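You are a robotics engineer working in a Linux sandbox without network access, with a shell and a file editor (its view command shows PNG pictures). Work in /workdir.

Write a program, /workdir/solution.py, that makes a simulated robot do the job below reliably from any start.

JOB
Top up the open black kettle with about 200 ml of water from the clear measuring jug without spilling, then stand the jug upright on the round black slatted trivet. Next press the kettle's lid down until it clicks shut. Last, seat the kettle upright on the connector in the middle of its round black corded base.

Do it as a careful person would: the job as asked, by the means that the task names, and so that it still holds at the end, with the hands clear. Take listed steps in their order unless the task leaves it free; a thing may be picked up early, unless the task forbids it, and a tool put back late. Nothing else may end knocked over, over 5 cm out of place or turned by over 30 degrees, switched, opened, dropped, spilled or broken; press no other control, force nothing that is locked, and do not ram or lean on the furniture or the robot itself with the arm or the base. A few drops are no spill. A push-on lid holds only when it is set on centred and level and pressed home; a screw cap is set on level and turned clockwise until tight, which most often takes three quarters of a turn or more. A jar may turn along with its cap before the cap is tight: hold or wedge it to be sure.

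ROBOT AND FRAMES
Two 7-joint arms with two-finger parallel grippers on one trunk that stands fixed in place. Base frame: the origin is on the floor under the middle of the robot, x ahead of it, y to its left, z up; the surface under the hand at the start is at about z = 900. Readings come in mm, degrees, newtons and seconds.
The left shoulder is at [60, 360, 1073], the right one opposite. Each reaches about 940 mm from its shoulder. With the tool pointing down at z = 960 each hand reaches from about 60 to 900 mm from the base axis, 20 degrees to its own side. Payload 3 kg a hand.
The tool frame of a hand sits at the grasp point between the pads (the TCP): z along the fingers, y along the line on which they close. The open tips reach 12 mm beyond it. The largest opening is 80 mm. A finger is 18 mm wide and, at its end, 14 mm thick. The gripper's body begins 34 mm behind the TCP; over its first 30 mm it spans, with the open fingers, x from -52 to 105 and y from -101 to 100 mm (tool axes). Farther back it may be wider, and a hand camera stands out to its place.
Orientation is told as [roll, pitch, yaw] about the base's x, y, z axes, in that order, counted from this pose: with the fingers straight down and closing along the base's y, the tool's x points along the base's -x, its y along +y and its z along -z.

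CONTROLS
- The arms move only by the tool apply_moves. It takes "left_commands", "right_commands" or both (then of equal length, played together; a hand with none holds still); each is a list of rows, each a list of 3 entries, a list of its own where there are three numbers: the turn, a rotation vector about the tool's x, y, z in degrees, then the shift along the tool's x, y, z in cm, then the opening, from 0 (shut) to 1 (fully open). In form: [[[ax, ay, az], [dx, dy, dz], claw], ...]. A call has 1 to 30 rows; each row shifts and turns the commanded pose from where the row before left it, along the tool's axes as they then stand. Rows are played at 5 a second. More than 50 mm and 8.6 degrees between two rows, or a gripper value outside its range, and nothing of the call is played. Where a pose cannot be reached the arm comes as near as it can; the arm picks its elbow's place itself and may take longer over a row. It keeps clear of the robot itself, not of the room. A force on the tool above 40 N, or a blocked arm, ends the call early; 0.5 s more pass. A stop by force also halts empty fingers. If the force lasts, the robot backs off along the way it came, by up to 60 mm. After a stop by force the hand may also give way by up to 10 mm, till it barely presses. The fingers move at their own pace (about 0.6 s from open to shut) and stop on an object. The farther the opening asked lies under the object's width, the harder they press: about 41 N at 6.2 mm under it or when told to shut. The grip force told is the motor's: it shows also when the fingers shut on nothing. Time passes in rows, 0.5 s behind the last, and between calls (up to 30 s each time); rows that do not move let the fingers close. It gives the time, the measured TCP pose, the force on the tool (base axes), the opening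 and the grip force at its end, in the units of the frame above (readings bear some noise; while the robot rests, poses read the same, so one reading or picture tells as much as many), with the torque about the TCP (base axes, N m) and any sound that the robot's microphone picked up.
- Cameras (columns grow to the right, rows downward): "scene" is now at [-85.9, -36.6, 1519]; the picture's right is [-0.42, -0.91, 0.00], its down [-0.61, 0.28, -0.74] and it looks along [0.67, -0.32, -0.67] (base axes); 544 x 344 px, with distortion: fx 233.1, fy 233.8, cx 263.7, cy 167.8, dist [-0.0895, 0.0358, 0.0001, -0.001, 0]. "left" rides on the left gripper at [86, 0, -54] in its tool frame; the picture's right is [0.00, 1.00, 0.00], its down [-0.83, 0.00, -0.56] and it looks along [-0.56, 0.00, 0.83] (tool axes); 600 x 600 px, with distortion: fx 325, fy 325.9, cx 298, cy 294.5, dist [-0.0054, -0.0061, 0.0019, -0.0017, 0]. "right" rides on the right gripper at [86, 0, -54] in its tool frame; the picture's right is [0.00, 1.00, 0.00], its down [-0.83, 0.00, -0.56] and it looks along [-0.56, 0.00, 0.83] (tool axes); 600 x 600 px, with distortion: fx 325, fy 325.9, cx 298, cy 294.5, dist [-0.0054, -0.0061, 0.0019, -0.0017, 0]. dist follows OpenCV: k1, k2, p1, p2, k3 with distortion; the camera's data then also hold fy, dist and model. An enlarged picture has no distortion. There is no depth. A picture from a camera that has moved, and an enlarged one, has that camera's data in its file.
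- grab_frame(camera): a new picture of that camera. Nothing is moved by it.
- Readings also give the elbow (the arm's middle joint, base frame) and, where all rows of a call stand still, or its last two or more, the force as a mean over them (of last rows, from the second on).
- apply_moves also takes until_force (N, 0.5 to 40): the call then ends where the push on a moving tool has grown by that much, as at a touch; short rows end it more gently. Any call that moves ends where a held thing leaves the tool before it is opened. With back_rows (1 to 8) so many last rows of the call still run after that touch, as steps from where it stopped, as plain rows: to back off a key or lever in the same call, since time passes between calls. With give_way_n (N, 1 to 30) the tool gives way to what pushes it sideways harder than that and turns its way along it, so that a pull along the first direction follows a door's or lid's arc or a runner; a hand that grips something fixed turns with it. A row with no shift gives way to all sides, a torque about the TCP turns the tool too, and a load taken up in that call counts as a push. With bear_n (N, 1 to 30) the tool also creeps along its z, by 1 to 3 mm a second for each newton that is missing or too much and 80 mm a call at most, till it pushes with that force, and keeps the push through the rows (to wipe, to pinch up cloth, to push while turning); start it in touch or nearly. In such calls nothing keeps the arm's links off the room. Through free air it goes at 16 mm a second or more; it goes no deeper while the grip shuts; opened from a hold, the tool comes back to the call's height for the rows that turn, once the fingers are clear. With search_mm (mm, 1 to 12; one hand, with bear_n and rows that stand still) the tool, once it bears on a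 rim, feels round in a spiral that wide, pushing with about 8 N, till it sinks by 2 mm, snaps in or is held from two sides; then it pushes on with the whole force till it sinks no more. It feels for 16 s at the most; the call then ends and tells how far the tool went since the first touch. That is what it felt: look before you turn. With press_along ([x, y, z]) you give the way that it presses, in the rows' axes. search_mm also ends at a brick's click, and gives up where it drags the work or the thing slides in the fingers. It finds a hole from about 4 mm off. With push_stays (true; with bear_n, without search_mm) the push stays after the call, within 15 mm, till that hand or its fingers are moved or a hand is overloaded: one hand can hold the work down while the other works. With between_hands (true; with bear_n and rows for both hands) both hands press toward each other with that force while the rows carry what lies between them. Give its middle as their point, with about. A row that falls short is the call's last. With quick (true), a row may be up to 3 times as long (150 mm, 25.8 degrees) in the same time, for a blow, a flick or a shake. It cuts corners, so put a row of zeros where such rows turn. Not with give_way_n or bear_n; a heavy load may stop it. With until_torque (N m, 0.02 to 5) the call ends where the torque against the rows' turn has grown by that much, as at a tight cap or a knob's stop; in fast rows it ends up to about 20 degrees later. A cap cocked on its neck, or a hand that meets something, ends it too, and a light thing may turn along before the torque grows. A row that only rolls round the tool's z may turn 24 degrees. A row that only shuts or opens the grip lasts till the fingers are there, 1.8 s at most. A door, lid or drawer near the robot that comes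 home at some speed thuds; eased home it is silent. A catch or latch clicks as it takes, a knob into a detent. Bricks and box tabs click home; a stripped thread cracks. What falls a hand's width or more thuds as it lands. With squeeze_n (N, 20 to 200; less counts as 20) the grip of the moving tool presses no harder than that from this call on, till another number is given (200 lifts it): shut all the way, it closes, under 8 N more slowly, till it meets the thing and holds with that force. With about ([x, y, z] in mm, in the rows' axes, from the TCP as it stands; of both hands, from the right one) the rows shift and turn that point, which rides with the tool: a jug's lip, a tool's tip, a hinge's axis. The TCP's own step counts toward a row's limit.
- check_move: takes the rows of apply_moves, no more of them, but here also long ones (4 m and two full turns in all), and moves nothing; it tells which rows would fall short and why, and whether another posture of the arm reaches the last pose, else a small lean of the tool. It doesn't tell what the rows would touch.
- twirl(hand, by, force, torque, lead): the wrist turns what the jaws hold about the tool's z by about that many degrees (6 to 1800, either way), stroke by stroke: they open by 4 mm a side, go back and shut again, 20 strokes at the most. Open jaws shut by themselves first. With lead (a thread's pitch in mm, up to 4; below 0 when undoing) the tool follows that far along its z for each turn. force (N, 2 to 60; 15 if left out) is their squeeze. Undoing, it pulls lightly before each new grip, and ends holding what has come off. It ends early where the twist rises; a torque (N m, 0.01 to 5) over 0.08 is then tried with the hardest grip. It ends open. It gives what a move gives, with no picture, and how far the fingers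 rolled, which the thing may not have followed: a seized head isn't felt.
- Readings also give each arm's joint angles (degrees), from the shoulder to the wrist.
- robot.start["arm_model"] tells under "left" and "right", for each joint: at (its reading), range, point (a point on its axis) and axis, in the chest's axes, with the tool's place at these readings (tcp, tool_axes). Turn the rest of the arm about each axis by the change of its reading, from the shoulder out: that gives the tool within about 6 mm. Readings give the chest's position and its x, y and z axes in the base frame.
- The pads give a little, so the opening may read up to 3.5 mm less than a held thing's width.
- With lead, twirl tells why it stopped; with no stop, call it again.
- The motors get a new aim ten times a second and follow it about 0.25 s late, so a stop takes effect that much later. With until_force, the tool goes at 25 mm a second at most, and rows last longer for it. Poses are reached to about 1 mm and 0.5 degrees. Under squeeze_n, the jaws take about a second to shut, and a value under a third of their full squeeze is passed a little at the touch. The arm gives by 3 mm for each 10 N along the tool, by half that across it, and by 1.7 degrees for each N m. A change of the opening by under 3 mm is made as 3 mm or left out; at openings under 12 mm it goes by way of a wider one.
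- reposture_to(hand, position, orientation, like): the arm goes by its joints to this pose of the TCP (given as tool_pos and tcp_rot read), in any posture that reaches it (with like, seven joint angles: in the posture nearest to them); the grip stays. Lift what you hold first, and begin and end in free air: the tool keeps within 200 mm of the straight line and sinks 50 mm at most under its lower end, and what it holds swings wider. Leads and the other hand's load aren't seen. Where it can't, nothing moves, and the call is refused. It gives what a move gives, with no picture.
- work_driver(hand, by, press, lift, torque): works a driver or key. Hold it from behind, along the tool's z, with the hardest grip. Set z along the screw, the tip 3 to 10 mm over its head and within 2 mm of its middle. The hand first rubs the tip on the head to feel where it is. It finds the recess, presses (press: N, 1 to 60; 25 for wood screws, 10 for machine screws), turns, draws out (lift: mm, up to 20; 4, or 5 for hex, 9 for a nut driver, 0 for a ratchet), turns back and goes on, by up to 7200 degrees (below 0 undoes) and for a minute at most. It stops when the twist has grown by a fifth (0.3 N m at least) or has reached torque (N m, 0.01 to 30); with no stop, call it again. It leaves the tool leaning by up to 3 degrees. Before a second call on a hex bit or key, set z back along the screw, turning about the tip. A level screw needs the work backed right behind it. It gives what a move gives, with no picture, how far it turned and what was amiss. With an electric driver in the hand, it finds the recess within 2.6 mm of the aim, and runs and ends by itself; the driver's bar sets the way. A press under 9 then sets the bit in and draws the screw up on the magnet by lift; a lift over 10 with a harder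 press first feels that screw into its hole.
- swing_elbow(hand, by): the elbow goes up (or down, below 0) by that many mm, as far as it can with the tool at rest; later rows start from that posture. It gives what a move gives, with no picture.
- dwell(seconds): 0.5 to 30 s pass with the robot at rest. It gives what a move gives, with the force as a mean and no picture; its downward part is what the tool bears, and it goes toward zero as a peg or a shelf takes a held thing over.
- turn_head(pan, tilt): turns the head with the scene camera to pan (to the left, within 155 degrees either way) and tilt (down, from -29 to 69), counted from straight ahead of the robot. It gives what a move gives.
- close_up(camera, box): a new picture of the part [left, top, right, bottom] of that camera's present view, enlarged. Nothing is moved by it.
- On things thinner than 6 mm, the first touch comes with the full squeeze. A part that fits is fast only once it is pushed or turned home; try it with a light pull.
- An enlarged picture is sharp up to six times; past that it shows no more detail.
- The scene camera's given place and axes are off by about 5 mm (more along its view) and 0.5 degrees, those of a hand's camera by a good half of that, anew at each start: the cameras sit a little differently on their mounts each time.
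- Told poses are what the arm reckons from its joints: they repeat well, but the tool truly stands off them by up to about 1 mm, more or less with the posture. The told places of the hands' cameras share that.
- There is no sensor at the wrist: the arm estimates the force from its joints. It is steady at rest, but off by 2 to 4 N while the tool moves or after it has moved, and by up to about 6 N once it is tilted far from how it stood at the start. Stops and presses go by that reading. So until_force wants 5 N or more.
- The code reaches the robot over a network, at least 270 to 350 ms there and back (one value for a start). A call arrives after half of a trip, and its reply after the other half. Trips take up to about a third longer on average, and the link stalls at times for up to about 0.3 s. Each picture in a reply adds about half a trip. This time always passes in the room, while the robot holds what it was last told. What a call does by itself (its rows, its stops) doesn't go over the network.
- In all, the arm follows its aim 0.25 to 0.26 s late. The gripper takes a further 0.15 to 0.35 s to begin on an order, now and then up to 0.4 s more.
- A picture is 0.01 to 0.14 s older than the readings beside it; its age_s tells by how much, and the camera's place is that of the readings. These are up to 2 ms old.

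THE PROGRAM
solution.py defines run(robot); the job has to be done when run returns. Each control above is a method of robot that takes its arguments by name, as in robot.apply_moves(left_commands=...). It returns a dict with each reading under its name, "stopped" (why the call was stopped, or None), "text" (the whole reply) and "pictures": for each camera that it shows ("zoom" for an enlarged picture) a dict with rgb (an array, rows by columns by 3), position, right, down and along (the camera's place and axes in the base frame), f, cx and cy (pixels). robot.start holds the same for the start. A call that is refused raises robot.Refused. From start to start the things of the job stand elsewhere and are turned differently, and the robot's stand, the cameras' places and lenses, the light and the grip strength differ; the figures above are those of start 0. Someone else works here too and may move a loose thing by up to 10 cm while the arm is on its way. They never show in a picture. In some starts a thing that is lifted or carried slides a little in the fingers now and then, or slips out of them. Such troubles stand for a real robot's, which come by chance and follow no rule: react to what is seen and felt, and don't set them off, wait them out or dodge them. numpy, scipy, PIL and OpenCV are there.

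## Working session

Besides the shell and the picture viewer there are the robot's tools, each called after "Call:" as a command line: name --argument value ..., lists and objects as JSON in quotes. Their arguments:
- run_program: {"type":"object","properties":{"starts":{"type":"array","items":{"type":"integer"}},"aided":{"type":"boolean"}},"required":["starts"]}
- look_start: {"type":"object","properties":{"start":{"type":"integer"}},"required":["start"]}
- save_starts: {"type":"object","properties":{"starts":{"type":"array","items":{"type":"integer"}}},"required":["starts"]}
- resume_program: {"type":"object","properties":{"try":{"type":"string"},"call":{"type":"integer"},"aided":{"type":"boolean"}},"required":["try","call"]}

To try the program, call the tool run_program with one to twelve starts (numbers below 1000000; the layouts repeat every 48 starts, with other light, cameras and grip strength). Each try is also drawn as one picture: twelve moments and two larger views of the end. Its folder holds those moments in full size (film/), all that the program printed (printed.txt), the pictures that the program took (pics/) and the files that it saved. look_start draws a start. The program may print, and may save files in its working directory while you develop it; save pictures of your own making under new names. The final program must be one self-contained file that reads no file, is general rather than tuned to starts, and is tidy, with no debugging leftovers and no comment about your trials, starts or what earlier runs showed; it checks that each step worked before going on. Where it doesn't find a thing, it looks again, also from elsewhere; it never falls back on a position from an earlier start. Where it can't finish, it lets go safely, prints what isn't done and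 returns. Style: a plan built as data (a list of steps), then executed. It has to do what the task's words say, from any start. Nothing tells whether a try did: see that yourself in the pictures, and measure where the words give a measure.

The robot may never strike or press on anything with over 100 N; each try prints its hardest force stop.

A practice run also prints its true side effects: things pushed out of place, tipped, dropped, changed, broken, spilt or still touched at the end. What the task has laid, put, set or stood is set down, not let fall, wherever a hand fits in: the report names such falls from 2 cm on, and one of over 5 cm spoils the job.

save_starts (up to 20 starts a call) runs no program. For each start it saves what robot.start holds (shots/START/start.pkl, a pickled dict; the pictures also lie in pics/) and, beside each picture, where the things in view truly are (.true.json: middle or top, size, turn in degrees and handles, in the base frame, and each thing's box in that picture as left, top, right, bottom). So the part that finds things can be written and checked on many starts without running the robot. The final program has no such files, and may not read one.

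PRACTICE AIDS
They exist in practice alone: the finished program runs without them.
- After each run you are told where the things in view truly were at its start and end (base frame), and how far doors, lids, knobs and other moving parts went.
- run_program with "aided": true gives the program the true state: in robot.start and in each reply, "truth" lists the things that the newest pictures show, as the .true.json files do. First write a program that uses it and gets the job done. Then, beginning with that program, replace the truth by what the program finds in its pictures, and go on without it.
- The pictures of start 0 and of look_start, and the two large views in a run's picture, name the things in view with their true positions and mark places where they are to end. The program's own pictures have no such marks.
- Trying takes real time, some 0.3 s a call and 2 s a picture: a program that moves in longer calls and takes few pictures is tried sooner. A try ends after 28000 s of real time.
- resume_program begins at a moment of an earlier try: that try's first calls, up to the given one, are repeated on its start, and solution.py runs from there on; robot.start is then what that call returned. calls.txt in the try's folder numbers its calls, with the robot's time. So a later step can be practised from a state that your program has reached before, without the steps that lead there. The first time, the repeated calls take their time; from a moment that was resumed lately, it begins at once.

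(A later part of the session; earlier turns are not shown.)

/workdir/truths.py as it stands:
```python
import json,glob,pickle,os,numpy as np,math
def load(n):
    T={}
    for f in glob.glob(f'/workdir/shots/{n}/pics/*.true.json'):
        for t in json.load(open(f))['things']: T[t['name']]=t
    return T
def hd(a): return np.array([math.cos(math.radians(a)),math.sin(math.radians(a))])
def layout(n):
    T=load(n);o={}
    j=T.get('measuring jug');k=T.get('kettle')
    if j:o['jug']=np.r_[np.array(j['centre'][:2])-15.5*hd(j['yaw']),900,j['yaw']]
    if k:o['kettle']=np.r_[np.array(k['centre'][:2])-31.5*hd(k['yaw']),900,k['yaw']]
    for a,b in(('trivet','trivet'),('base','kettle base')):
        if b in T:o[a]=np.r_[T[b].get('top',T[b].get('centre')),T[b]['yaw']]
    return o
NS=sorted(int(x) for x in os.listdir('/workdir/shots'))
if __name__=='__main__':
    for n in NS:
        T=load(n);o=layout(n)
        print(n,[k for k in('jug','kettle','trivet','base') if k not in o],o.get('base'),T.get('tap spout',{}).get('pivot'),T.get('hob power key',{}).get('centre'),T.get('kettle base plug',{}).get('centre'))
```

```bash
cd /workdir; cat src/e_robot.py src/f_job.py
```

```text
# ---------------------------------------------------------------- the robot

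class Body:
    """The robot's moves, each checked for having come about."""

    def __init__(self, robot):
        self.robot, self.reply = robot, robot.start
        self.claw = {"left": 1.0, "right": 1.0}

    def call(self, name, **arguments):
        try:
            reply = getattr(self.robot, name)(**arguments)
        except self.robot.Refused as refusal:
            if name != "dwell":
                self.call("dwell", seconds=0.5)
            raise Trouble(f"{name} was refused: {refusal}")
        if "left_tool_pos" in reply:
            self.reply = reply
        return reply

    def joints(self, hand):
        return np.array(self.reply[hand + "_joint angles"], float)

    def tool(self, hand):
        turn = Rotation.from_euler("xyz", self.reply[hand + "_tcp_rot"], degrees=True).as_matrix()
        return pose(self.reply[hand + "_tool_pos"], turn @ TOOL_DOWN)

    def width(self, hand):
        return self.reply[hand + "_grip_width"]

    def grips(self, hand):
        return self.claw[hand] == 0 and self.width(hand) > 4

    def play(self, hand, tools, **options):
        """Plays one row for each tool pose. Returns whether a touch that was asked for ended it."""
        chain = np.array([self.tool(hand), *tools])
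        rows = [[turn_between(np.eye(4), d).tolist(), (d[:3, 3] / 10).tolist(), self.claw[hand]]
                for d in np.linalg.inv(chain[:-1]) @ chain[1:]]
        for i in range(0, len(rows), 30):
            reply = self.call("apply_moves", **{hand + "_commands": rows[i:i + 30]}, **options)
            if "out of reach" in reply["text"]:
                raise Trouble(f"the {hand} hand fell short")
            if reply["stopped"]:
                if "until_force" in options and "asked" in reply["text"]:
                    return True
                raise Trouble(f"the {hand} hand was stopped: {reply['stopped']}")
        return False

    def follow(self, hand, grip, places, speed=25.0, **options):
        """Takes the frame that the tool rides on through places, at up to `speed` mm a row."""
        start = self.tool(hand) @ np.linalg.inv(grip)
        points = np.vstack([place_of(start), places])
        points[0, 3] = points[1, 3] + wrap(points[0, 3] - points[1, 3])
        fine = np.vstack([points[:1]] + [np.linspace(a, b, 25)[1:] for a, b in zip(points, points[1:])])
        tools = pose_at(fine) @ grip
        shifts = np.linalg.norm(np.diff(tools[:, :3, 3], axis=0), axis=1)
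        turns = np.linalg.norm(np.diff(fine[:, 3:], axis=0), axis=1)
        along = np.r_[0, np.cumsum(np.maximum(shifts, 5.5 * turns) + 1e-9)]
        roll = turn_between(pose_at(points[0]), start)
        count = math.ceil(max(along[-1], 5.5 * np.linalg.norm(roll)) / speed) + 2
        calls = math.ceil(count / 28)
        count = math.ceil(count / calls) + 2
        pace = np.minimum(np.minimum(np.arange(1, count + 1), np.arange(count, 0, -1)), 3)
        for k in range(calls):
            share = (k + np.cumsum(pace) / pace.sum()) / calls
            frames = pose_at(np.column_stack([np.interp(share * along[-1], along, c) for c in fine.T]))
            frames[:, :3, :3] = frames[:, :3, :3] @ Rotation.from_rotvec(np.outer(1 - share, roll), True).as_matrix()
            if self.play(hand, frames @ grip, **options):
                return True
        return False

    def shift(self, hand, by, speed=15.0, **options):
        count = math.ceil(np.linalg.norm(by) / speed)
        return self.play(hand, [pose(by * (i + 1) / count) @ self.tool(hand) for i in range(count)], **options)

    def set_claw(self, hand, opening):
        self.claw[hand] = opening
        self.play(hand, [self.tool(hand)] * 2)

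    def take_posture(self, room, *goals):
        """Goes to the first of some postures that there is a way to. Returns whether it got to one."""
        paths = (room.path(self.joints(room.hand), goal) for goal in goals)
        return any(path and all(self.swing(room.hand, q) for q in path) for path in paths)

    def swing(self, hand, goal):
        """Moves the joints straight to a posture, in stretches short enough to keep to that line."""
        start = self.joints(hand)
        for q in np.linspace(start, goal, math.ceil(abs(goal - start).max() / 45 - 0.02) + 1)[1:]:
            tool = tool_at(hand, q)
            angles = Rotation.from_matrix(tool[:3, :3] @ TOOL_DOWN).as_euler("xyz", degrees=True)
            try:
                reply = self.call("reposture_to", hand=hand, position=tool[:3, 3].tolist(), orientation=angles.tolist(),
                                  like=q.tolist())
            except Trouble:
                return False
            if reply["stopped"]:
                raise Trouble(f"the {hand} arm was stopped: {reply['stopped']}")
            if math.dist(links(self.joints(hand))[1], links(q)[1]) > 80:
                return False
        return True


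# ---------------------------------------------------------------- the job

Approach = namedtuple("Approach", "name hand grip route")
REST = np.array([-40.0, -25, 0, 110, 0, 95, 0])
SURVEYS = [{"right": (340, -290, 1400), "left": (370, 150, 1430)},
           {"right": (400, -150, 1420), "left": (500, 330, 1420)},
           {"right": (330, -420, 1380), "left": (430, 40, 1440)}]
STEEP, SLANTING = (55, 70, 85), (28, 42, 56)
DISCS = tuple(SEATS)
ROOMY = 4


def worth(approach):
    return approach.route.ease - approach.route.cost


def slid_to(slide):
    return pose_at(slide.route.ways[2][-1])


class Job:
    """What is known of the scene, and the moves that the steps are made of."""

    def __init__(self, robot):
        self.body = Body(robot)
        self.mounts, self.things = {}, {}
        self.hob = None
        self.in_use = ["kettle", "jug", "trivet", "base"]
        self.lid_open = True
        self.hand = self.held = self.taken = self.grip = None
        self.first_fill = None

    # Looking

    def view(self, hand):
        picture = self.body.call("grab_frame", camera=hand)["pictures"][hand]
        if hand not in self.mounts:
            self.mounts[hand] = true_mount([picture, self.body.robot.start["pictures"][hand]], self.body.width(hand))
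        view = View(picture, self.mounts[hand])
        view.hide([carry(self.body.tool(hand), solid) for solid in hand_solids(self.body.width(hand))])
        view.hide_balls(self.arm(OTHER[hand]))
        return view

    def shape(self, name):
        return SHAPES[name if name != "kettle" else "open kettle" if self.lid_open else "shut kettle"]

    def raised(self, name):
        return self.things[name][2, 3] > COUNTER + 8

    def fits(self, name, views, anywhere=False):
        """Fits of a thing, the likeliest first, on the whole worktop or round where it was last seen."""
        shape, leeway = self.shape(name), LEEWAY[name]
        if anywhere:
            fits = search(shape, leeway, views, *(WORKTOP + self.hob[:2]), COUNTER)
        else:
            was = pose([*self.things[name][:2, 3], COUNTER]) if name in DISCS else self.things[name]
            if name == "kettle" and self.raised(name):
                leeway, views = LEEWAY["raised kettle"], [view.past(SHAPES["base"], self.things["base"]) for view in views]
            unmoved = settle(shape, leeway, was, views)
            fits = sorted([unmoved, *search(shape, leeway, views, was[:2, 3] - 120, was[:2, 3] + 120, was[2, 3])],
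                          key=lambda fit: merit(fit) + 0.1 * (fit is unmoved), reverse=True)
        return [(t, share, count) for t, share, count in fits
                if (t[0, 3] < self.hob[0] or t[1, 3] > self.hob[1]) and t[2, 3] > COUNTER - 3
                and (name not in DISCS or (stripes_on(t, views) > 0.06) == (name == "trivet"))]

    def find(self, name, views, anywhere=False):
        """Notes where a thing stands, if it is surely seen."""
        sure = [t for t, share, count in self.fits(name, views, anywhere) if share > 0.65 and count > 40]
        if sure:
            self.things[name] = sure[0]
        return bool(sure)

    def survey(self):
        """Finds the hob, as the kitchen's landmark, and the things in use from high above, from one place after another.

        Returns the last views.
        """
        missing = list(self.in_use)
        for places in SURVEYS:
            for hand, place in places.items():
                room, now = self.room(hand, self.arm(OTHER[hand])), self.body.joints(hand)
                goals = room.postures(pose(place, about(1, 12) @ TOOL_DOWN))
                self.body.take_posture(room, *sorted(goals, key=lambda q: np.linalg.norm(q - now))[:3])
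            views = [self.view(hand) for hand in places]
            if self.hob is None:
                hob, share, _ = search(SHAPES["hob"], LEEWAY["hob"], views, (340, -600), (760, -100), COUNTER)[0]
                self.hob = hob[:3, 3] if share > 0.6 else None
            if self.hob is not None:
                missing = [name for name in missing
                           if not (name in self.things and self.find(name, views) or self.find(name, views, True))]
            if not missing:
                return views
        raise Trouble("not found: " + ", ".join(missing))

    def watch(self, hand, name, slopes, clear_of=NO_BALLS, screen=NO_BALLS):
        """Takes a hand to where its camera has a good view of a thing."""
        other = self.arm(OTHER[hand])
        room = self.room(hand, np.vstack([other + [0, 0, 0, 50], clear_of]))
        height = {"jug": 100, "kettle": 130}.get(name, 20)
        lookouts = room.lookouts(self.body.joints(hand), name, carry(self.things[name], ring(80, height, 8)),
                                 [330, 450, 620], slopes, screen if len(screen) else other)
        if not self.body.take_posture(self.room(hand, other), *lookouts[:10]):
            self.rest(hand)

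    def look_at(self, name):
        """Finds a thing anew, from close by, or else from above."""
        hand = "left" if self.things[name][1, 3] > -50 else "right"
        self.watch(hand, name, STEEP)
        if not self.find(name, [self.view(hand)]):
            self.survey()

    def confirm(self, name, hands, within=18):
        """Makes sure that a thing still stands where it was seen. Returns the views that it went by."""
        views = [self.view(hand) for hand in hands]
        for t, share, _ in self.fits(name, views)[:1]:
            if share > 0.4 and apart(t, self.things[name]) < within:
                self.things[name] = t
                return views
        raise Trouble(f"the {name} is not where it was")

    def stays(self, name):
        """Whether the thing that the load is meant for shows no sign of having been moved. If it was, notes where to."""
        views, was = [self.view(OTHER[self.hand]).past(self.shape(self.held), self.load())], self.things[name]
        t, share, count = refine(self.shape(name), was, views, [4, 4, 0, 0, 0, 0 if name in DISCS else 2])
        if share > 0.7 and count > 60 and apart(t, was) > 7:
            self.things[name] = t
        elif share < 0.5 and count > 25 and not self.find(name, views) and share < 0.25:
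            raise Trouble(f"the {name} is not where it was")
        return apart(was, self.things[name]) < 7

    def feel_grip(self, needed=True):
        """Measures how the held thing lies in the fingers. Returns the holding hand's view."""
        if not self.body.grips(self.hand):
            raise Trouble(f"the {self.held} is not in the hand")
        views = [self.view(hand) for hand in ([self.hand] if self.held == "jug" else [self.hand, OTHER[self.hand]])]
        tool = self.body.tool(self.hand)
        t, share = in_hand(self.shape(self.held), self.held, self.taken, self.grip, tool, views)
        if share > 0.25:
            self.grip = np.linalg.inv(t) @ tool
        elif needed:
            raise Trouble(f"the {self.held} is not to be seen in the hand")
        return views[0]

    def check_grip(self):
        """Measures how the held thing lies in the fingers, and makes sure that it is not on its way out of them."""
        self.feel_grip()
        if math.dist(self.grip[:3, 3], self.taken[:3, 3]) > 9:
            raise Trouble(f"the {self.held} has slid in the fingers")

    def kettle_views(self):
        """Two slanting views of the kettle, which is measured in them."""
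        for hand in OTHER:
            self.watch(hand, "kettle", SLANTING)
        return self.confirm("kettle", list(OTHER), 50)

    def look_at_lid(self):
        self.lid_open = True
        share, count = open_lid_in(self.kettle_views(), self.things["kettle"])
        self.lid_open = share > 0.42 or count < 10

    def kettle_in_seat(self):
        """How far the kettle stands from its seat in the base, which it may have pushed a little."""
        views = [view.past(self.shape("kettle"), self.things["kettle"]) for view in self.kettle_views()]
        base, share, count = refine(SHAPES["base"], self.things["base"], views, [8, 8, 0, 0, 0, 0], (14, 9, 7, 5, 4, 3))
        if share > 0.6 and count > 30:
            self.things["base"] = base
        return self.things["kettle"][:3, 3] - seat_on(self.things, "base")

    # Planning

    def arm(self, hand):
        return swept_by(hand, self.body.joints(hand)[None])

    def room(self, hand, other_arm=NO_BALLS, things=None):
        things = things or {name: t for name, t in self.things.items() if name != self.held}
        if self.held and self.hand != hand:
            things = {**things, self.held: self.load()}
        return Room(hand, room_posts(things, self.lid_open), room_blocks(self.hob), other_arm)

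    def load(self):
        return self.body.tool(self.hand) @ np.linalg.inv(self.grip)

    def approaches(self, name, hands, grips, legs_for, lift, things):
        """Hands, grips and routes to take a thing and go on by the legs for that grip, the best first."""
        found = []
        for hand in hands:
            room = self.room(hand, things=things)
            for grip in grips:
                first = backed(place_of(things[name]), grip, REACH_IN)
                found += [Approach(name, hand, grip, route)
                          for route in routes(room, room.postures(pose_at(first) @ grip, [name]), first,
                                              taking_legs(name, grip, lift) + legs_for(grip))]
        return sorted(found, key=worth, reverse=True)

    def for_pouring(self, things):
        return self.approaches("jug", ["right"], POURING_GRIPS,
                               lambda grip: pouring_legs(things, swivelled(grip, 10), (-8, 10)), HOVER, things)

    def for_standing(self, things):
        return self.approaches("jug", list(OTHER), SLIDING_GRIPS["jug"], lambda grip: trivet_legs(things, grip), HOVER, things)

    def for_seating(self, things):
        return self.approaches("kettle", ["left"], CARRYING_GRIPS, lambda grip: seating_legs(things, grip), HOVER, things)

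    def slides(self, name):
        """A few different ways to slide a thing toward where it is handy."""
        def legs_for(grip):
            return sliding_legs(name, grip, lambda p: ways_to_handy(name, self.hob, p), lambda p: awkwardness(name, self.hob, p))

        chosen = []
        for slide in self.approaches(name, list(OTHER), SLIDING_GRIPS[name], legs_for, 0, self.things):
            if all(apart(slid_to(slide), slid_to(other)) > 50 for other in chosen):
                chosen.append(slide)
        return chosen[:8]

    def arrange(self, names, approaches_for):
        """Slides things about, if need be, until there is a roomy approach. Returns the approaches that there are then."""
        def ease(approaches):
            return min(approaches[0].route.ease, ROOMY + 2) if approaches else 0

        def promise(slide):
            before, after = self.things[slide.name], slid_to(slide)
            gain = awkwardness(slide.name, self.hob, place_of(before)) - awkwardness(slide.name, self.hob, place_of(after))
            return 10 * (ease(approaches_for({**self.things, slide.name: after})) - ease(now)) + gain + slide.route.ease / 2

        now = approaches_for(self.things)
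        for _ in range(5):
            if ease(now) > ROOMY:
                break
            slides = [slide for name in names if not self.raised(name) for slide in self.slides(name)]
            promises = [promise(slide) for slide in slides]
            if max(promises, default=0) < 10:
                break
            self.slide(slides[np.argmax(promises)])
            now = approaches_for(self.things)
        return now

    # Moving

    def rest(self, hand):
        if not self.body.take_posture(self.room(hand, self.arm(OTHER[hand])), REST, REST + [25, 15, 0, 0, 0, 0, 0]):
            raise Trouble(f"no free way for the {hand} arm")

    def make_way(self, hand, swept):
        """Gets the other arm out of the way of this one."""
        if gap_to_balls(self.arm(OTHER[hand]), swept) < 50:
            self.rest(OTHER[hand])

    def go(self, hand, route, legs):
        """Brings an arm to the start of a route, with the other one clear of its first legs."""
        self.make_way(hand, swept_by(hand, np.vstack(route.trail[:legs + 1])))
        for in_the_way in (OTHER[hand], hand, None):
            if self.body.take_posture(self.room(hand, self.arm(OTHER[hand])), route.trail[0][0]):
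                return
            if in_the_way:
                self.rest(in_the_way)
        raise Trouble(f"no free way for the {hand} arm")

    def reach(self, approaches):
        """Brings an open hand before a thing's handle, and has a last look at the thing. Returns that hand's view."""
        if not approaches:
            raise Trouble("it is out of reach")
        name, hand, grip, route = approaches[0]
        self.body.set_claw(hand, 0.7)
        self.go(hand, route, 2)
        if name == "kettle":
            self.watch(OTHER[hand], name, SLANTING, swept_by(hand, np.vstack(route.trail[:3])))
        views = self.confirm(name, [hand, OTHER[hand]] if name == "kettle" else [hand])
        self.hand, self.taken, self.grip = hand, grip, grip
        return views[0]

    def take(self, name, lift):
        """Grips the thing that the hand has reached for, and lifts it a little."""
        place = place_of(self.things[name])
        grip = np.linalg.inv(pose_at(place)) @ self.things[name] @ self.grip
        self.body.follow(self.hand, grip, [backed(place, grip, REACH_IN - 10), place], 15)
        self.body.set_claw(self.hand, 0.0)
        if not 4 < self.body.width(self.hand) < 32:
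            raise Trouble(f"the fingers missed the {name}'s handle")
        self.held = name
        self.body.follow(self.hand, grip, [moved(place, lift * UP)], 8)

    def plan(self, legs):
        """The route with the load that suits all the legs, or at least the first two."""
        room, q = self.room(self.hand), self.body.joints(self.hand)
        slack = 12 - room.ease(q, legs[0].touching, self.held, legs[0].load, legs[0].bulk)
        for count in (len(legs), 2):
            for route in routes(room, [q], place_of(self.load()), legs[:count], -4, slack):
                return route
        raise Trouble(f"no free way with the {self.held}")

    def advance(self, legs):
        """Follows the first of the legs."""
        route = self.plan(legs)
        self.make_way(self.hand, swept_by(self.hand, np.vstack(route.trail[:3]), legs[0].load))
        self.body.follow(self.hand, self.grip, [place_of(self.load()), *route.ways[0]], 15)

    def bring(self, legs_for, goal):
        """Brings the load to another thing, which the free hand watches, as it may be moved meanwhile."""
        for _ in range(4):
            legs = legs_for(self.things, self.grip)
            trail = self.plan(legs).trail
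            self.watch(OTHER[self.hand], goal, SLANTING,
                       swept_by(self.hand, np.vstack(trail[:3]), legs[0].load) + [0, 0, 0, 20],
                       swept_by(self.hand, trail[1][-1:], legs[0].load))
            if self.stays(goal):
                self.advance(legs_for(self.things, self.grip))
                if self.stays(goal):
                    return
        raise Trouble(f"the {goal} does not stay in its place")

    def set_down(self, spot):
        """Brings the load close over a spot, measuring it anew on the way, lowers it until it is borne, and lets go."""
        for height in (26, 17):
            self.feel_grip(needed=False)
            self.body.follow(self.hand, self.grip, [np.r_[spot + height * UP, place_of(self.load())[3], 0]], 8)
        self.body.shift(self.hand, -20 * UP, 1.5, until_force=13)
        place = place_of(self.load())
        if place[2] > spot[2] + 14:
            self.body.shift(self.hand, 30 * UP, 5)
            raise Trouble(f"something is in the way under the {self.held}")
        self.things[self.held] = pose_at([*place[:4], 0])
        self.let_go()

    def let_go(self):
        """Opens the fingers and draws them back. Until they are clear of the handle, the hand counts as engaged."""
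        self.held = None
        self.body.set_claw(self.hand, 0.7)
        tool = self.body.tool(self.hand)
        try:
            self.body.shift(self.hand, -REACH_IN * tool[:3, 2])
        except Trouble:
            if math.dist(self.body.tool(self.hand)[:3, 3], tool[:3, 3]) < REACH_IN / 2:
                raise
        self.hand = None

    def slide(self, approach):
        """Slides a thing over the counter, with its handle raised a little."""
        name, (start,), (goal,) = approach.name, *approach.route.ways[1:3]
        self.reach([approach])
        self.take(name, 4)
        self.advance(sliding_legs(name, self.grip, lambda p: [[np.r_[goal[:2], p[2], p[3] + goal[3] - start[3], 0]]]))
        self.put_down(self.load()[:2, 3])
        self.look_at(name)

    def put_down(self, spot):
        """Lets a thing sink back to the height that it was taken from, at a spot close by, and lets go."""
        place = np.r_[spot, self.things[self.held][2, 3], place_of(self.load())[3], 0]
        self.body.follow(self.hand, self.grip, [place], 3)
        self.things[self.held] = pose_at(place)
        self.let_go()

    def free_hands(self):
        """Puts what is held back where it was taken from, unless it is only being slid."""
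        if self.held and self.body.grips(self.hand):
            home, now = self.things[self.held][:3, 3], self.load()[:3, 3]
            if math.dist(home[:2], now[:2]) < 55 and now[2] < home[2] + 1.5 * HOVER:
                self.put_down(home[:2])
            elif now[2] < home[2] + 10:
                self.put_down(now[:2])
            else:
                self.advance(placing_legs(self.held, home, self.grip, DISCS))
                self.set_down(home)
        if self.hand:
            self.let_go()
```

```bash
cd /workdir; cat src/g_steps.py src/z_debug.py dv.py
```

```text
# ---------------------------------------------------------------- the steps

WANTED = 200.0
ATTEMPTS = 5


def find_things(job):
    share, count = open_lid_in(job.survey(), job.things["kettle"])
    if share < 0.8 or count < 12:
        job.look_at_lid()


def reach_lid(job, over, turns, legs_for):
    """Brings a hand, pointing down, to a point over the kettle. Returns that hand and its ways on from there."""
    kettle, found = job.things["kettle"], []
    for hand, turn in itertools.product(OTHER, turns):
        room = Room(hand, room_posts(job.things, False), room_blocks(job.hob))
        first = place_of(kettle @ pose_at([*over, turn, 0]))
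        starts = job.room(hand).postures(pose_at(first) @ LID_GRIP, count=6)
        found += [Approach("kettle", hand, LID_GRIP, route) for route in routes(room, starts, first, legs_for(kettle))]
    if not found:
        raise Trouble("the lid is out of reach")
    _, hand, _, route = max(found, key=lambda a: worth(a) - 0.01 * math.dist(a.route.trail[0][0], job.body.joints(a.hand)))
    job.go(hand, route, len(route.ways))
    job.watch(OTHER[hand], "kettle", SLANTING, swept_by(hand, np.vstack(route.trail)))
    job.confirm("kettle", list(OTHER))
    job.hand = hand
    return hand, [part.ways(route.place)[0] for part in legs_for(job.things["kettle"])]


def open_lid(job):
    """The lid should stand open. If it has fallen shut, it is lifted by its knob."""
    if job.lid_open:
        return
    hand, (down, arc, _) = reach_lid(job, (-12, 0, 290), [0], opening_legs)
    job.body.follow(hand, LID_GRIP, down, 10)
    job.body.set_claw(hand, 0.0)
    if job.body.grips(hand):
        job.body.follow(hand, LID_GRIP, arc, 5, until_force=12)
    job.let_go()
    job.look_at_lid()
    if not job.lid_open:
        raise Trouble("the lid does not come up")


def tip_jug(job, tilt):
    """Tips the jug over the kettle, and back. Returns the water that the tilt it got to has left in it."""
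    kettle, yaw = job.things["kettle"], place_of(job.load())[3]

    def tip(tilts, speed):
        job.body.follow(job.hand, job.grip, [pouring_place(kettle, yaw, t) for t in tilts], speed)

    job.check_grip()
    try:
        tip([20, 35, 44], 20)
        for aim in (50, tilt - 3, tilt):
            job.feel_grip()
            tip(np.linspace(place_of(job.load())[4], aim, 4)[1:], 4)
        job.body.call("dwell", seconds=4)
        job.feel_grip()
        return np.interp(place_of(job.load())[4], *STAYS_IN_JUG)
    finally:
        if job.body.grips(job.hand):
            tip([48], 15)
            job.body.call("dwell", seconds=1)
            tip([35, 20], 20)


def pour(job):
    view = job.reach(job.arrange(["jug", "kettle"], job.for_pouring))
    if job.first_fill is None:
        fill, clearness = water_in(job.things["jug"], view, WANTED - 30, 3 * WANTED)
        if clearness < 0.1:
            raise Trouble("the water level is not to be seen")
        job.first_fill = fill
    job.take("jug", HOVER)
    job.check_grip()
    rest = aim = max(job.first_fill - WANTED, 0)
    for _ in range(3):
        job.bring(pouring_legs, "kettle")
        expected = tip_jug(job, np.interp(aim, *STAYS_IN_JUG[::-1, ::-1]))
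        job.advance(gauging_legs(job.things, job.grip))
        job.body.call("dwell", seconds=2)
        view = job.feel_grip()
        seen, clearness = water_in(job.load(), view, 0, job.first_fill + 30)
        left = max(expected, seen) if clearness > 0.2 else expected
        if left < rest + 30:
            print(f"Poured about {job.first_fill - left:.0f} ml.")
            return
        aim = max(expected - (left - rest), 0)
    raise Trouble("too little water has left the jug")


def stand_jug(job):
    if job.held != "jug":
        job.reach(job.arrange(["jug"], job.for_standing))
        job.take("jug", HOVER)
        job.check_grip()
    hand = job.hand
    job.bring(trivet_legs, "trivet")
    job.set_down(seat_on(job.things, "trivet"))
    job.confirm("jug", [hand, OTHER[hand]])
    job.in_use = ["kettle", "base"]


def shut_lid(job):
    body = job.body
    hand, (down, swing, press, up) = reach_lid(job, (105, 0, 370), range(0, 360, 45), shutting_legs)
    body.set_claw(hand, 0.0)
    body.follow(hand, LID_GRIP, down, 15)
    body.follow(hand, LID_GRIP, swing, 6)
    body.call("dwell", seconds=1)
    pressed = body.follow(hand, LID_GRIP, press, 4, until_force=10)
    job.lid_open = not pressed or body.tool(hand)[2, 3] - job.things["kettle"][2, 3] > 243
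    body.follow(hand, LID_GRIP, up, 15)
    job.let_go()
    if job.lid_open:
        raise Trouble("the lid did not shut")


def kettle_seated(job):
    """Whether the kettle has sunk into the middle of its base. If it stays high though centred, the seat is not free."""
    off = job.kettle_in_seat()
    aside, high = math.hypot(*off[:2]), off[2] > 5
    if high and aside < 8:
        raise Impasse("the kettle stands on the middle of its base, but does not sink onto the connector")
    return aside < 12 and not high


def seat_kettle(job):
    if not job.raised("kettle"):
        job.look_at("base")
    elif kettle_seated(job):
        return
    job.reach(job.arrange(["kettle"], job.for_seating))
    job.take("kettle", HOVER)
    job.check_grip()
    job.bring(seating_legs, "base")
    job.set_down(seat_on(job.things, "base"))
    job.in_use = []
    if not kettle_seated(job):
        raise Trouble("the kettle stands off the middle of its base")


def clear_hands(job):
    job.free_hands()
    for hand in OTHER:
        job.rest(hand)


PLAN = [
    ("find the jug, the kettle, the trivet and the base", find_things),
    ("have the kettle's lid open", open_lid),
    ("pour 200 ml from the jug into the kettle", pour),
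    ("stand the jug on the trivet", stand_jug),
    ("press the kettle's lid shut", shut_lid),
    ("seat the kettle on its base", seat_kettle),
    ("take the hands clear", clear_hands),
]


def attempt(job, what, step, times):
    """Tries a step, after any trouble with empty hands and a new look round. Returns whether it worked."""
    for again in range(times):
        try:
            if again:
                job.free_hands()
                job.survey()
            step(job)
            return True
        except Exception as trouble:
            print(f"Trouble while trying to {what}: {trouble}.")
            if isinstance(trouble, Impasse):
                break
    return False


def run(robot):
    job, to_do = Job(robot), list(PLAN)
    while to_do and attempt(job, *to_do[0], ATTEMPTS):
        to_do.pop(0)
    if to_do and attempt(job, *to_do[-1], 2):
        to_do.pop()
    print("Not done: " + "; ".join(what for what, _ in to_do) + "." if to_do else "Done.")


# ---- dev only
import pickle,time as _time
np.set_printoptions(suppress=True,precision=1,linewidth=200)
def lean(t): return math.degrees(math.acos(min(1.0, t[2, 2])))
LOG=open('log.txt','w');DATA=[];_J=[]
def note(*a): print(*a,file=LOG,flush=True)
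def true_things(r):
    T={t['name']:t for t in r.get('truth',[])};o={}
    for n,k,off in(('jug','measuring jug',15.5),('kettle','kettle',31.5)):
        if k in T: o[n]=np.r_[np.array(T[k]['centre'][:2])-off*heading(T[k]['yaw'])[:2],T[k]['foot_top_z'][0],T[k]['yaw'],T[k]['tilt']]
    for n,k in(('trivet','trivet'),('base','kettle base')):
        if k in T: o[n]=np.r_[T[k].get('top',T[k].get('centre')),0,0]
    return o
TRUTH={}
_call=Body.call
def call(self,name,**a):
    try: r=_call(self,name,**a)
    except Trouble as e:
        note('   ! refused',name,str(e)[-60:],a.get('hand'),self.joints(a.get('hand','left')),'->',np.array(a.get('like',0)),np.array(a.get('position',0)),'other',self.joints(OTHER[a.get('hand','left')]));raise
    if name=='grab_frame': TRUTH.update(true_things(r))
    elif r.get('stopped') or 'heard' in r['text'] or 'out of reach' in r['text']: note('   !',name,r.get('stopped'),[l[:200] for l in r['text'].split('\n') if 'heard' in l or 'reach' in l])
    if name=='reposture_to':
        d=self.joints(a['hand'])-a['like']
        if abs(d).max()>8: note('   ! posture off',np.array(a['like']),d)
    CALLS[0]+=1
    return r
CALLS=[0];Body.call=call
def logged(name,fmt):
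    f=globals()[name]
    def g(*a,**k):
        r=f(*a,**k);fmt(r,*a,**k);return r
    globals()[name]=g
def shname(sh): return next((k for k,v in SHAPES.items() if v is sh),'?')
def f_search(r,sh,lee,views,*a):
    n=shname(sh).split()[-1];note('  search',shname(sh),' | '.join('%s %.2f %d'%(place_of(t)[[0,1,3]] if n!='base' else np.r_[t[:3,3],lean(t)],s,c) for t,s,c in r[:2]),'err',(place_of(r[0][0])-TRUTH[n])[[0,1,3]] if n in TRUTH else '')
    keep('search',shname(sh),views,r[0][0],TRUTH.get(n))
def f_hand(r,sh,nm,grip,last,tool,views):
    n=shname(sh).split()[-1];P=pose(grip[:3,3]);d=np.linalg.inv(tool@np.linalg.inv(grip)@P)@r[0]@P
    note('  in_hand',n,place_of(r[0]),'roll %.1f'%math.degrees(math.asin(r[0][2,1])),'%.2f'%r[1],'moved',np.r_[d[:3,3],turn_between(np.eye(4),d)],'true',TRUTH.get(n))
    keep('hand',shname(sh),views,r[0],grip,tool)
def keep(kind,sh,views,t,*more):
    DATA.append((kind,sh,[dict(v.__dict__,rgb=cv2.imencode('.jpg',v.rgb.astype(np.uint8),[1,97])[1],light=None,red=None,clear=cv2.imencode('.png',v.clear)[1]) for v in views],t,*more));note('     #%d call %d'%(len(DATA)-1,CALLS[0]))
_refine=refine
def refine(sh,g,views,leeway,*a):
    r=_refine(sh,g,views,leeway,*a)
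    if list(leeway)==[3,3,2,2,2,1]: note('  seated',place_of(r[0]),'lean %.1f'%lean(r[0]),'%.2f %d'%r[1:],'base',_J[0].things['base'][:2,3],'true',TRUTH.get('kettle'),TRUTH.get('base'))
    if list(leeway)[:2]==[4,4]: note('   still',shname(sh),'%.2f %d'%r[1:],'by %.1f'%apart(g,r[0]));keep('stays',shname(sh),views,r[0])
    return r
logged('search',f_search);logged('in_hand',f_hand)
def f_water(r,t,v,a,b): note('  water %.0f %.2f'%r,'in %.0f..%.0f'%(a,b))
_water=water_in;logged('water_in',f_water)
def method(name,fmt):
    f=getattr(Job,name)
    def g(self,*a,**k):
        t=_time.time();r=f(self,*a,**k);fmt(self,r,_time.time()-t,*a,**k);return r
    setattr(Job,name,g)
def fa(r): return (r.name,r.hand,r.grip[:3,3].round().tolist(),r.grip[:3,2].round(1).tolist(),'ease %.1f cost %.1f'%(r.route.ease,r.route.cost),r.route.place.round().tolist())
method('arrange',lambda s,r,t,names,*a,**k:note('  arranged',names,'%.1fs'%t,r and fa(r[0])))
method('slide',lambda s,r,t,a:note('  slid',fa(a),'to',place_of(slid_to(a)),'is',place_of(s.things[a.name])))
method('take',lambda s,r,t,*a:note('  took',s.held,s.body.width(s.hand),s.body.reply[s.hand+'_grasp_force'],'F',s.body.reply[s.hand+'_ft_force']))
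method('stays',lambda s,r,t,n:note('  stays',n,r,place_of(s.things[n])[[0,1,3]],'true',TRUTH.get(n)))
method('confirm',lambda s,r,t,n,*a:note('  confirmed',n,place_of(s.things[n]),'true',TRUTH.get(n)))
method('advance',lambda s,r,t,*a,**k:note('  advanced',place_of(s.load()),s.body.joints(s.hand).round(),'w',s.body.width(s.hand)))
method('kettle_in_seat',lambda s,r,t:note('  seated',r,'lean %.1f'%lean(s.things['kettle']),'kettle',place_of(s.things['kettle']),'base',s.things['base'][:3,3],'true',TRUTH.get('kettle'),TRUTH.get('base')))
logged('open_lid_in',lambda r,*a:note('  lid open %.2f %d'%r))
method('watch',lambda s,r,t,h,n,*a:note('  watch',h,n,s.body.tool(h)[:3,3].round(),'%.1fs'%t))
def wrapstep(what,step):
    def g(job):
        _J[:]=[job];note('==',what,'t',job.body.reply['t'],'call',CALLS[0])
        try: return step(job)
        except Trouble as e: note('TROUBLE',e,'call',CALLS[0]);raise
        except Exception:
            import traceback;note('TROUBLE CRASH',traceback.format_exc());raise
    return what,g
_lg=Job.let_go
def lg(s): note('  let go',place_of(s.load()) if s.held else '','F',s.body.reply[s.hand+'_ft_force'],'call',CALLS[0]);_lg(s)
Job.let_go=lg
PLAN[:]=[wrapstep(*p) for p in PLAN]
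_run=run
def run(robot):
    try: _run(robot)
    finally: pickle.dump(DATA,open('data.pkl','wb'));note('end t',_J[0].body.reply['t'])
# usage: dv.py run idx... : overlays of kept views
exec(open('/workdir/V.py').read())
def views_of(rec):
    o=[]
    for d in rec[2]:
        v=View.__new__(View);v.__dict__.update(d);v.rgb=cv2.imdecode(d['rgb'],1).astype(np.float32);v.light=v.rgb.max(2);v.red=cv2.GaussianBlur(np.log((v.rgb[...,0]+15)/(v.rgb[...,1]+15)),(0,0),1);v.clear=cv2.imdecode(d['clear'],0);o.append(v)
    return o
def data(run): return pickle.load(open(sorted(glob.glob(f'/workdir/runs/{run}*/data.pkl'),key=len)[0],'rb'))
if __name__=='__main__':
    D=data(sys.argv[1]);ims=[]
    for i in sys.argv[2:]:
        r=D[int(i)]
        ims+=[overlay(v,[(SHAPES[r[1]],r[3])]) for v in views_of(r)]
    sheet(ims,min(len(ims),3 if len(ims)!=4 else 2))
```

```bash
cd /workdir; grep -n -A1 -E 'search jug|in_hand' runs/047_start216/log.txt | grep -v '^--' | cut -c1-120 | paste - - | cut -c1-150 | sed -n 10,30p; cat V.py | head -50
```

```text
56:  in_hand jug [ 672.  -194.5  958.4  -80.8    0.3] roll -0.2 0.81 moved [ 0.3 -0.   0.8 -0.  -4.2  0. ] true None	57-     #18 call 45
58:  in_hand jug [ 672.1 -194.1  944.1  -80.7    0.4] roll -0.1 0.83 moved [ 0.5  0.   1.1 -0.  -4.5  0. ] true None	59-     #19 call 47
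61:  search jug [ 674.1 -194.9  -84.4] 0.50 274 | [630.9 -79.1  -5. ] 0.41 158 err 	62-     #20 call 53
67:  search jug [ 673.4 -192.   -84.4] 0.62 64 | [ 561.1 -220.2  160. ] 0.47 109 err 	68-     #22 call 62
75:  search jug [ 673.3 -193.3  -82.8] 0.79 193 | [ 694.7 -304.   -44.3] 0.22 136 err 	76-     #25 call 67
79:  in_hand jug [ 673.  -192.1  959.4  -77.    -0.2] roll -0.1 0.92 moved [-1.2  0.  -0.6 -0.   0.3 -0. ] true None	80-     #26 call 71
89:  in_hand jug [ 672.1 -192.3  958.2  -77.1    0.2] roll -0.0 0.89 moved [-1.3  0.  -0.6 -0.  -0.1 -0. ] true None	90-     #29 call 77
91:  in_hand jug [ 672.8 -193.6  943.1  -77.1    0.4] roll -0.0 0.93 moved [-1.1 -0.  -0.2 -0.  -0.3  0. ] true None	92-     #30 call 79
94:  search jug [ 673.3 -191.3  -50.7] 0.62 260 | [ 750.6 -102.5   16.6] 0.37 121 err 	95-     #31 call 85
99:  search jug [ 673.8 -190.   -80.5] 0.68 63 | [ 561.2 -218.7  107.7] 0.41 110 err 	100-     #33 call 91
107:  search jug [ 674.2 -192.6  -76.5] 0.67 69 | [731.9 -90.4  93.1] 0.93 14 err 	108-     #36 call 100
111:  in_hand jug [ 693.8 -246.1  937.9  -70.3   22.9] roll 0.0 0.33 moved [  0.2  -0.   -0.2  -0.  -23.   -0. ] true No	112-     #37 call 104
121:  in_hand jug [ 639.5 -282.8  935.2 -110.5   36.9] roll 0.2 0.16 moved [  0.4   0.    0.2   0.  -59.6  -0. ] true No	122-     #40 call 110
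123:  in_hand jug [ 673.1 -191.   945.3 -110.4   -0.5] roll -0.1 0.52 moved [ -0.2  -0.    0.3  -0.  -22.5  -0. ] true N	124-     #41 call 112
126:  search jug [ 701.3 -122.   -64.7] 0.45 209 | [ 652.6 -243.7  -30.4] 0.29 228 err 	127-     #42 call 118
131:  search jug [ 700.9 -127.2 -112. ] 0.93 14 | [ 575.5 -100.3   84.1] 0.38 92 err 	132-     #44 call 124
133:  search jug [ 612.5 -180.4 -156.5] 0.37 82 | [ 579.3 -103.2  136.5] 0.33 91 err 	134-     #45 call 124
139:  search jug [ 701.2 -127.6 -108.5] 0.85 84 | [ 592.7 -172.    -3.7] 0.53 57 err 	140-     #48 call 128
143:  search jug [ 700.7 -125.1  -28.1] 0.40 191 | [813.4 -88.7 -15. ] 0.49 68 err 	144-     #49 call 136
148:  search jug [ 605.5 -163.   -15.6] 0.35 80 | [ 699.7 -127.  -112.1] 1.00 10 err 	149-     #51 call 143
150:  search jug [ 585.6 -122.2  -34.6] 0.37 91 | [ 616.7 -169.8   35.9] 0.36 81 err 	151-     #52 call 143
import pickle,time,sys,glob
for f in('a_geom','b_arm','c_things','d_vision'): exec(open(f'/workdir/src/{f}.py').read())
from truths import layout,NS,load
np.set_printoptions(suppress=True,precision=1,linewidth=200)
def overlay(view,items,scale=1,reach=3,gamma=.7,box=None):
    im=(255*(view.rgb/255).clip(0,1)**gamma).astype(np.uint8);im[view.clear==0]=im[view.clear==0]//2+np.uint8([0,0,60])
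    im=cv2.resize(im,None,fx=scale,fy=scale,interpolation=cv2.INTER_CUBIC)
    for shape,t in items:
        p,n,f,c=matches(shape,t,view,reach);u=view.project(carry(t,p))
        for a,b,n_,k in zip(u,f,n,c):
            ok=k>.3 and abs((a-b)@n_)<2
            cv2.circle(im,tuple(((a+.5)*scale-.5).round().astype(int).tolist()),1,(0,255,0) if ok else (255,0,255),-1)
    return im
def sheet(ims,cols,out='v/m.png',size=None):
    if size: ims=[cv2.resize(i,size,interpolation=cv2.INTER_AREA) for i in ims]
    H=max(i.shape[0] for i in ims);W=max(i.shape[1] for i in ims)
    ims=[cv2.copyMakeBorder(i,0,H-i.shape[0],0,W-i.shape[1],0) for i in ims]
    while len(ims)%cols: ims.append(ims[0]*0)
    cv2.imwrite(out,np.vstack([np.hstack(ims[i:i+cols]) for i in range(0,len(ims),cols)])[...,::-1])
def vec(t): return np.r_[t[:3,3],turn_between(np.eye(4),t)]
```

```bash
cd /workdir; head -40 runs/047_start203/log.txt | cut -c1-150; cat runs/047_start203/printed.txt | head -30
```

```text
== find the jug, the kettle, the trivet and the base t 0.0 call 0
  search hob [ 499.3 -404.2   -0. ] 0.80 193 | [ 609.8 -403.9   -0. ] 0.55 174 err 
     #0 call 4
  search open kettle [452.  149.3 -66.7] 0.91 325 | [452.3 148.9  34.1] 0.52 225 err 
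     #1 call 4
  search jug [ 304.9 -434.6   44.9] 0.96 78 | [ 629.6 -263.6 -104.4] 0.48 104 err 
     #2 call 4
  search trivet [ 739.4 -247.6    0. ] 0.99 101 | [817.6 223.1  -0. ] 0.75 89 err 
     #3 call 4
  search base [ 744.5 -247.3  895.3    5.9] 1.00 102 | [832.  224.8 893.9   1.2] 1.00 91 err 
     #4 call 4
  search base [ 741.2 -248.1  898.4    5.7] 0.99 106 | [831.2 224.  894.3   1.1] 1.00 94 err 
     #5 call 8
  search base [829.1 224.6 896.9   0.6] 1.00 93 | [ 740.1 -246.9  900.7    6.1] 0.96 95 err 
     #6 call 11
TROUBLE not found: base call 11
  search open kettle [451.9 149.3 -66.7] 0.89 323 | [466.  152.7 -74. ] 0.56 324 err 
     #7 call 15
  search jug [ 305.1 -434.3   45.1] 0.95 78 | [ 304.7 -550.9  -55.3] 0.32 77 err 
     #8 call 15
  search trivet [ 739.1 -247.5   -0. ] 0.98 100 | [ 790.5 -224.9   -0. ] 0.35 85 err 
     #9 call 15
  search base [ 744.4 -247.   895.3    5.8] 0.98 101 | [832.5 225.  893.5   0.9] 1.00 91 err 
     #10 call 15
  search base [ 741.3 -248.5  898.3    5.7] 0.99 105 | [ 741.3 -248.9  898.1    5.7] 0.99 105 err 
     #11 call 19
  search base [829.4 224.6 896.6   0.6] 1.00 94 | [ 740.1 -249.   900.3    5.9] 0.96 95 err 
     #12 call 22
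  search open kettle [451.9 149.6 -66.7] 0.90 321 | [452.  149.   34.9] 0.54 226 err 
     #13 call 26
  search jug [ 304.9 -434.6   44.9] 0.95 78 | [ 279.8 -548.2  127.9] 0.34 79 err 
     #14 call 26
  search trivet [ 739.  -247.6    0. ] 0.98 100 | [ 773.6 -197.     0. ] 0.37 86 err 
     #15 call 26
  search base [ 744.8 -247.1  894.9    5.6] 0.98 102 | [833.  225.5 893.    1.4] 1.00 91 err 
     #16 call 26
  search base [ 741.3 -248.1  898.6    5.7] 1.00 105 | [830.9 224.  895.2   0.9] 1.00 93 err 
     #17 call 30
  search base [829.7 224.5 896.7   0.8] 1.00 90 | [ 739.6 -249.7  900.5    5.9] 0.95 96 err 
     #18 call 33
Trouble while trying to find the jug, the kettle, the trivet and the base: not found: base.
Trouble while trying to find the jug, the kettle, the trivet and the base: not found: base.
Trouble while trying to find the jug, the kettle, the trivet and the base: not found: base.
Trouble while trying to find the jug, the kettle, the trivet and the base: not found: base.
Poured about 203 ml.
Done.
```

```bash
cd /workdir; python3 dv.py 047_start216 20 31 37 41
```

```text
(no output)
```

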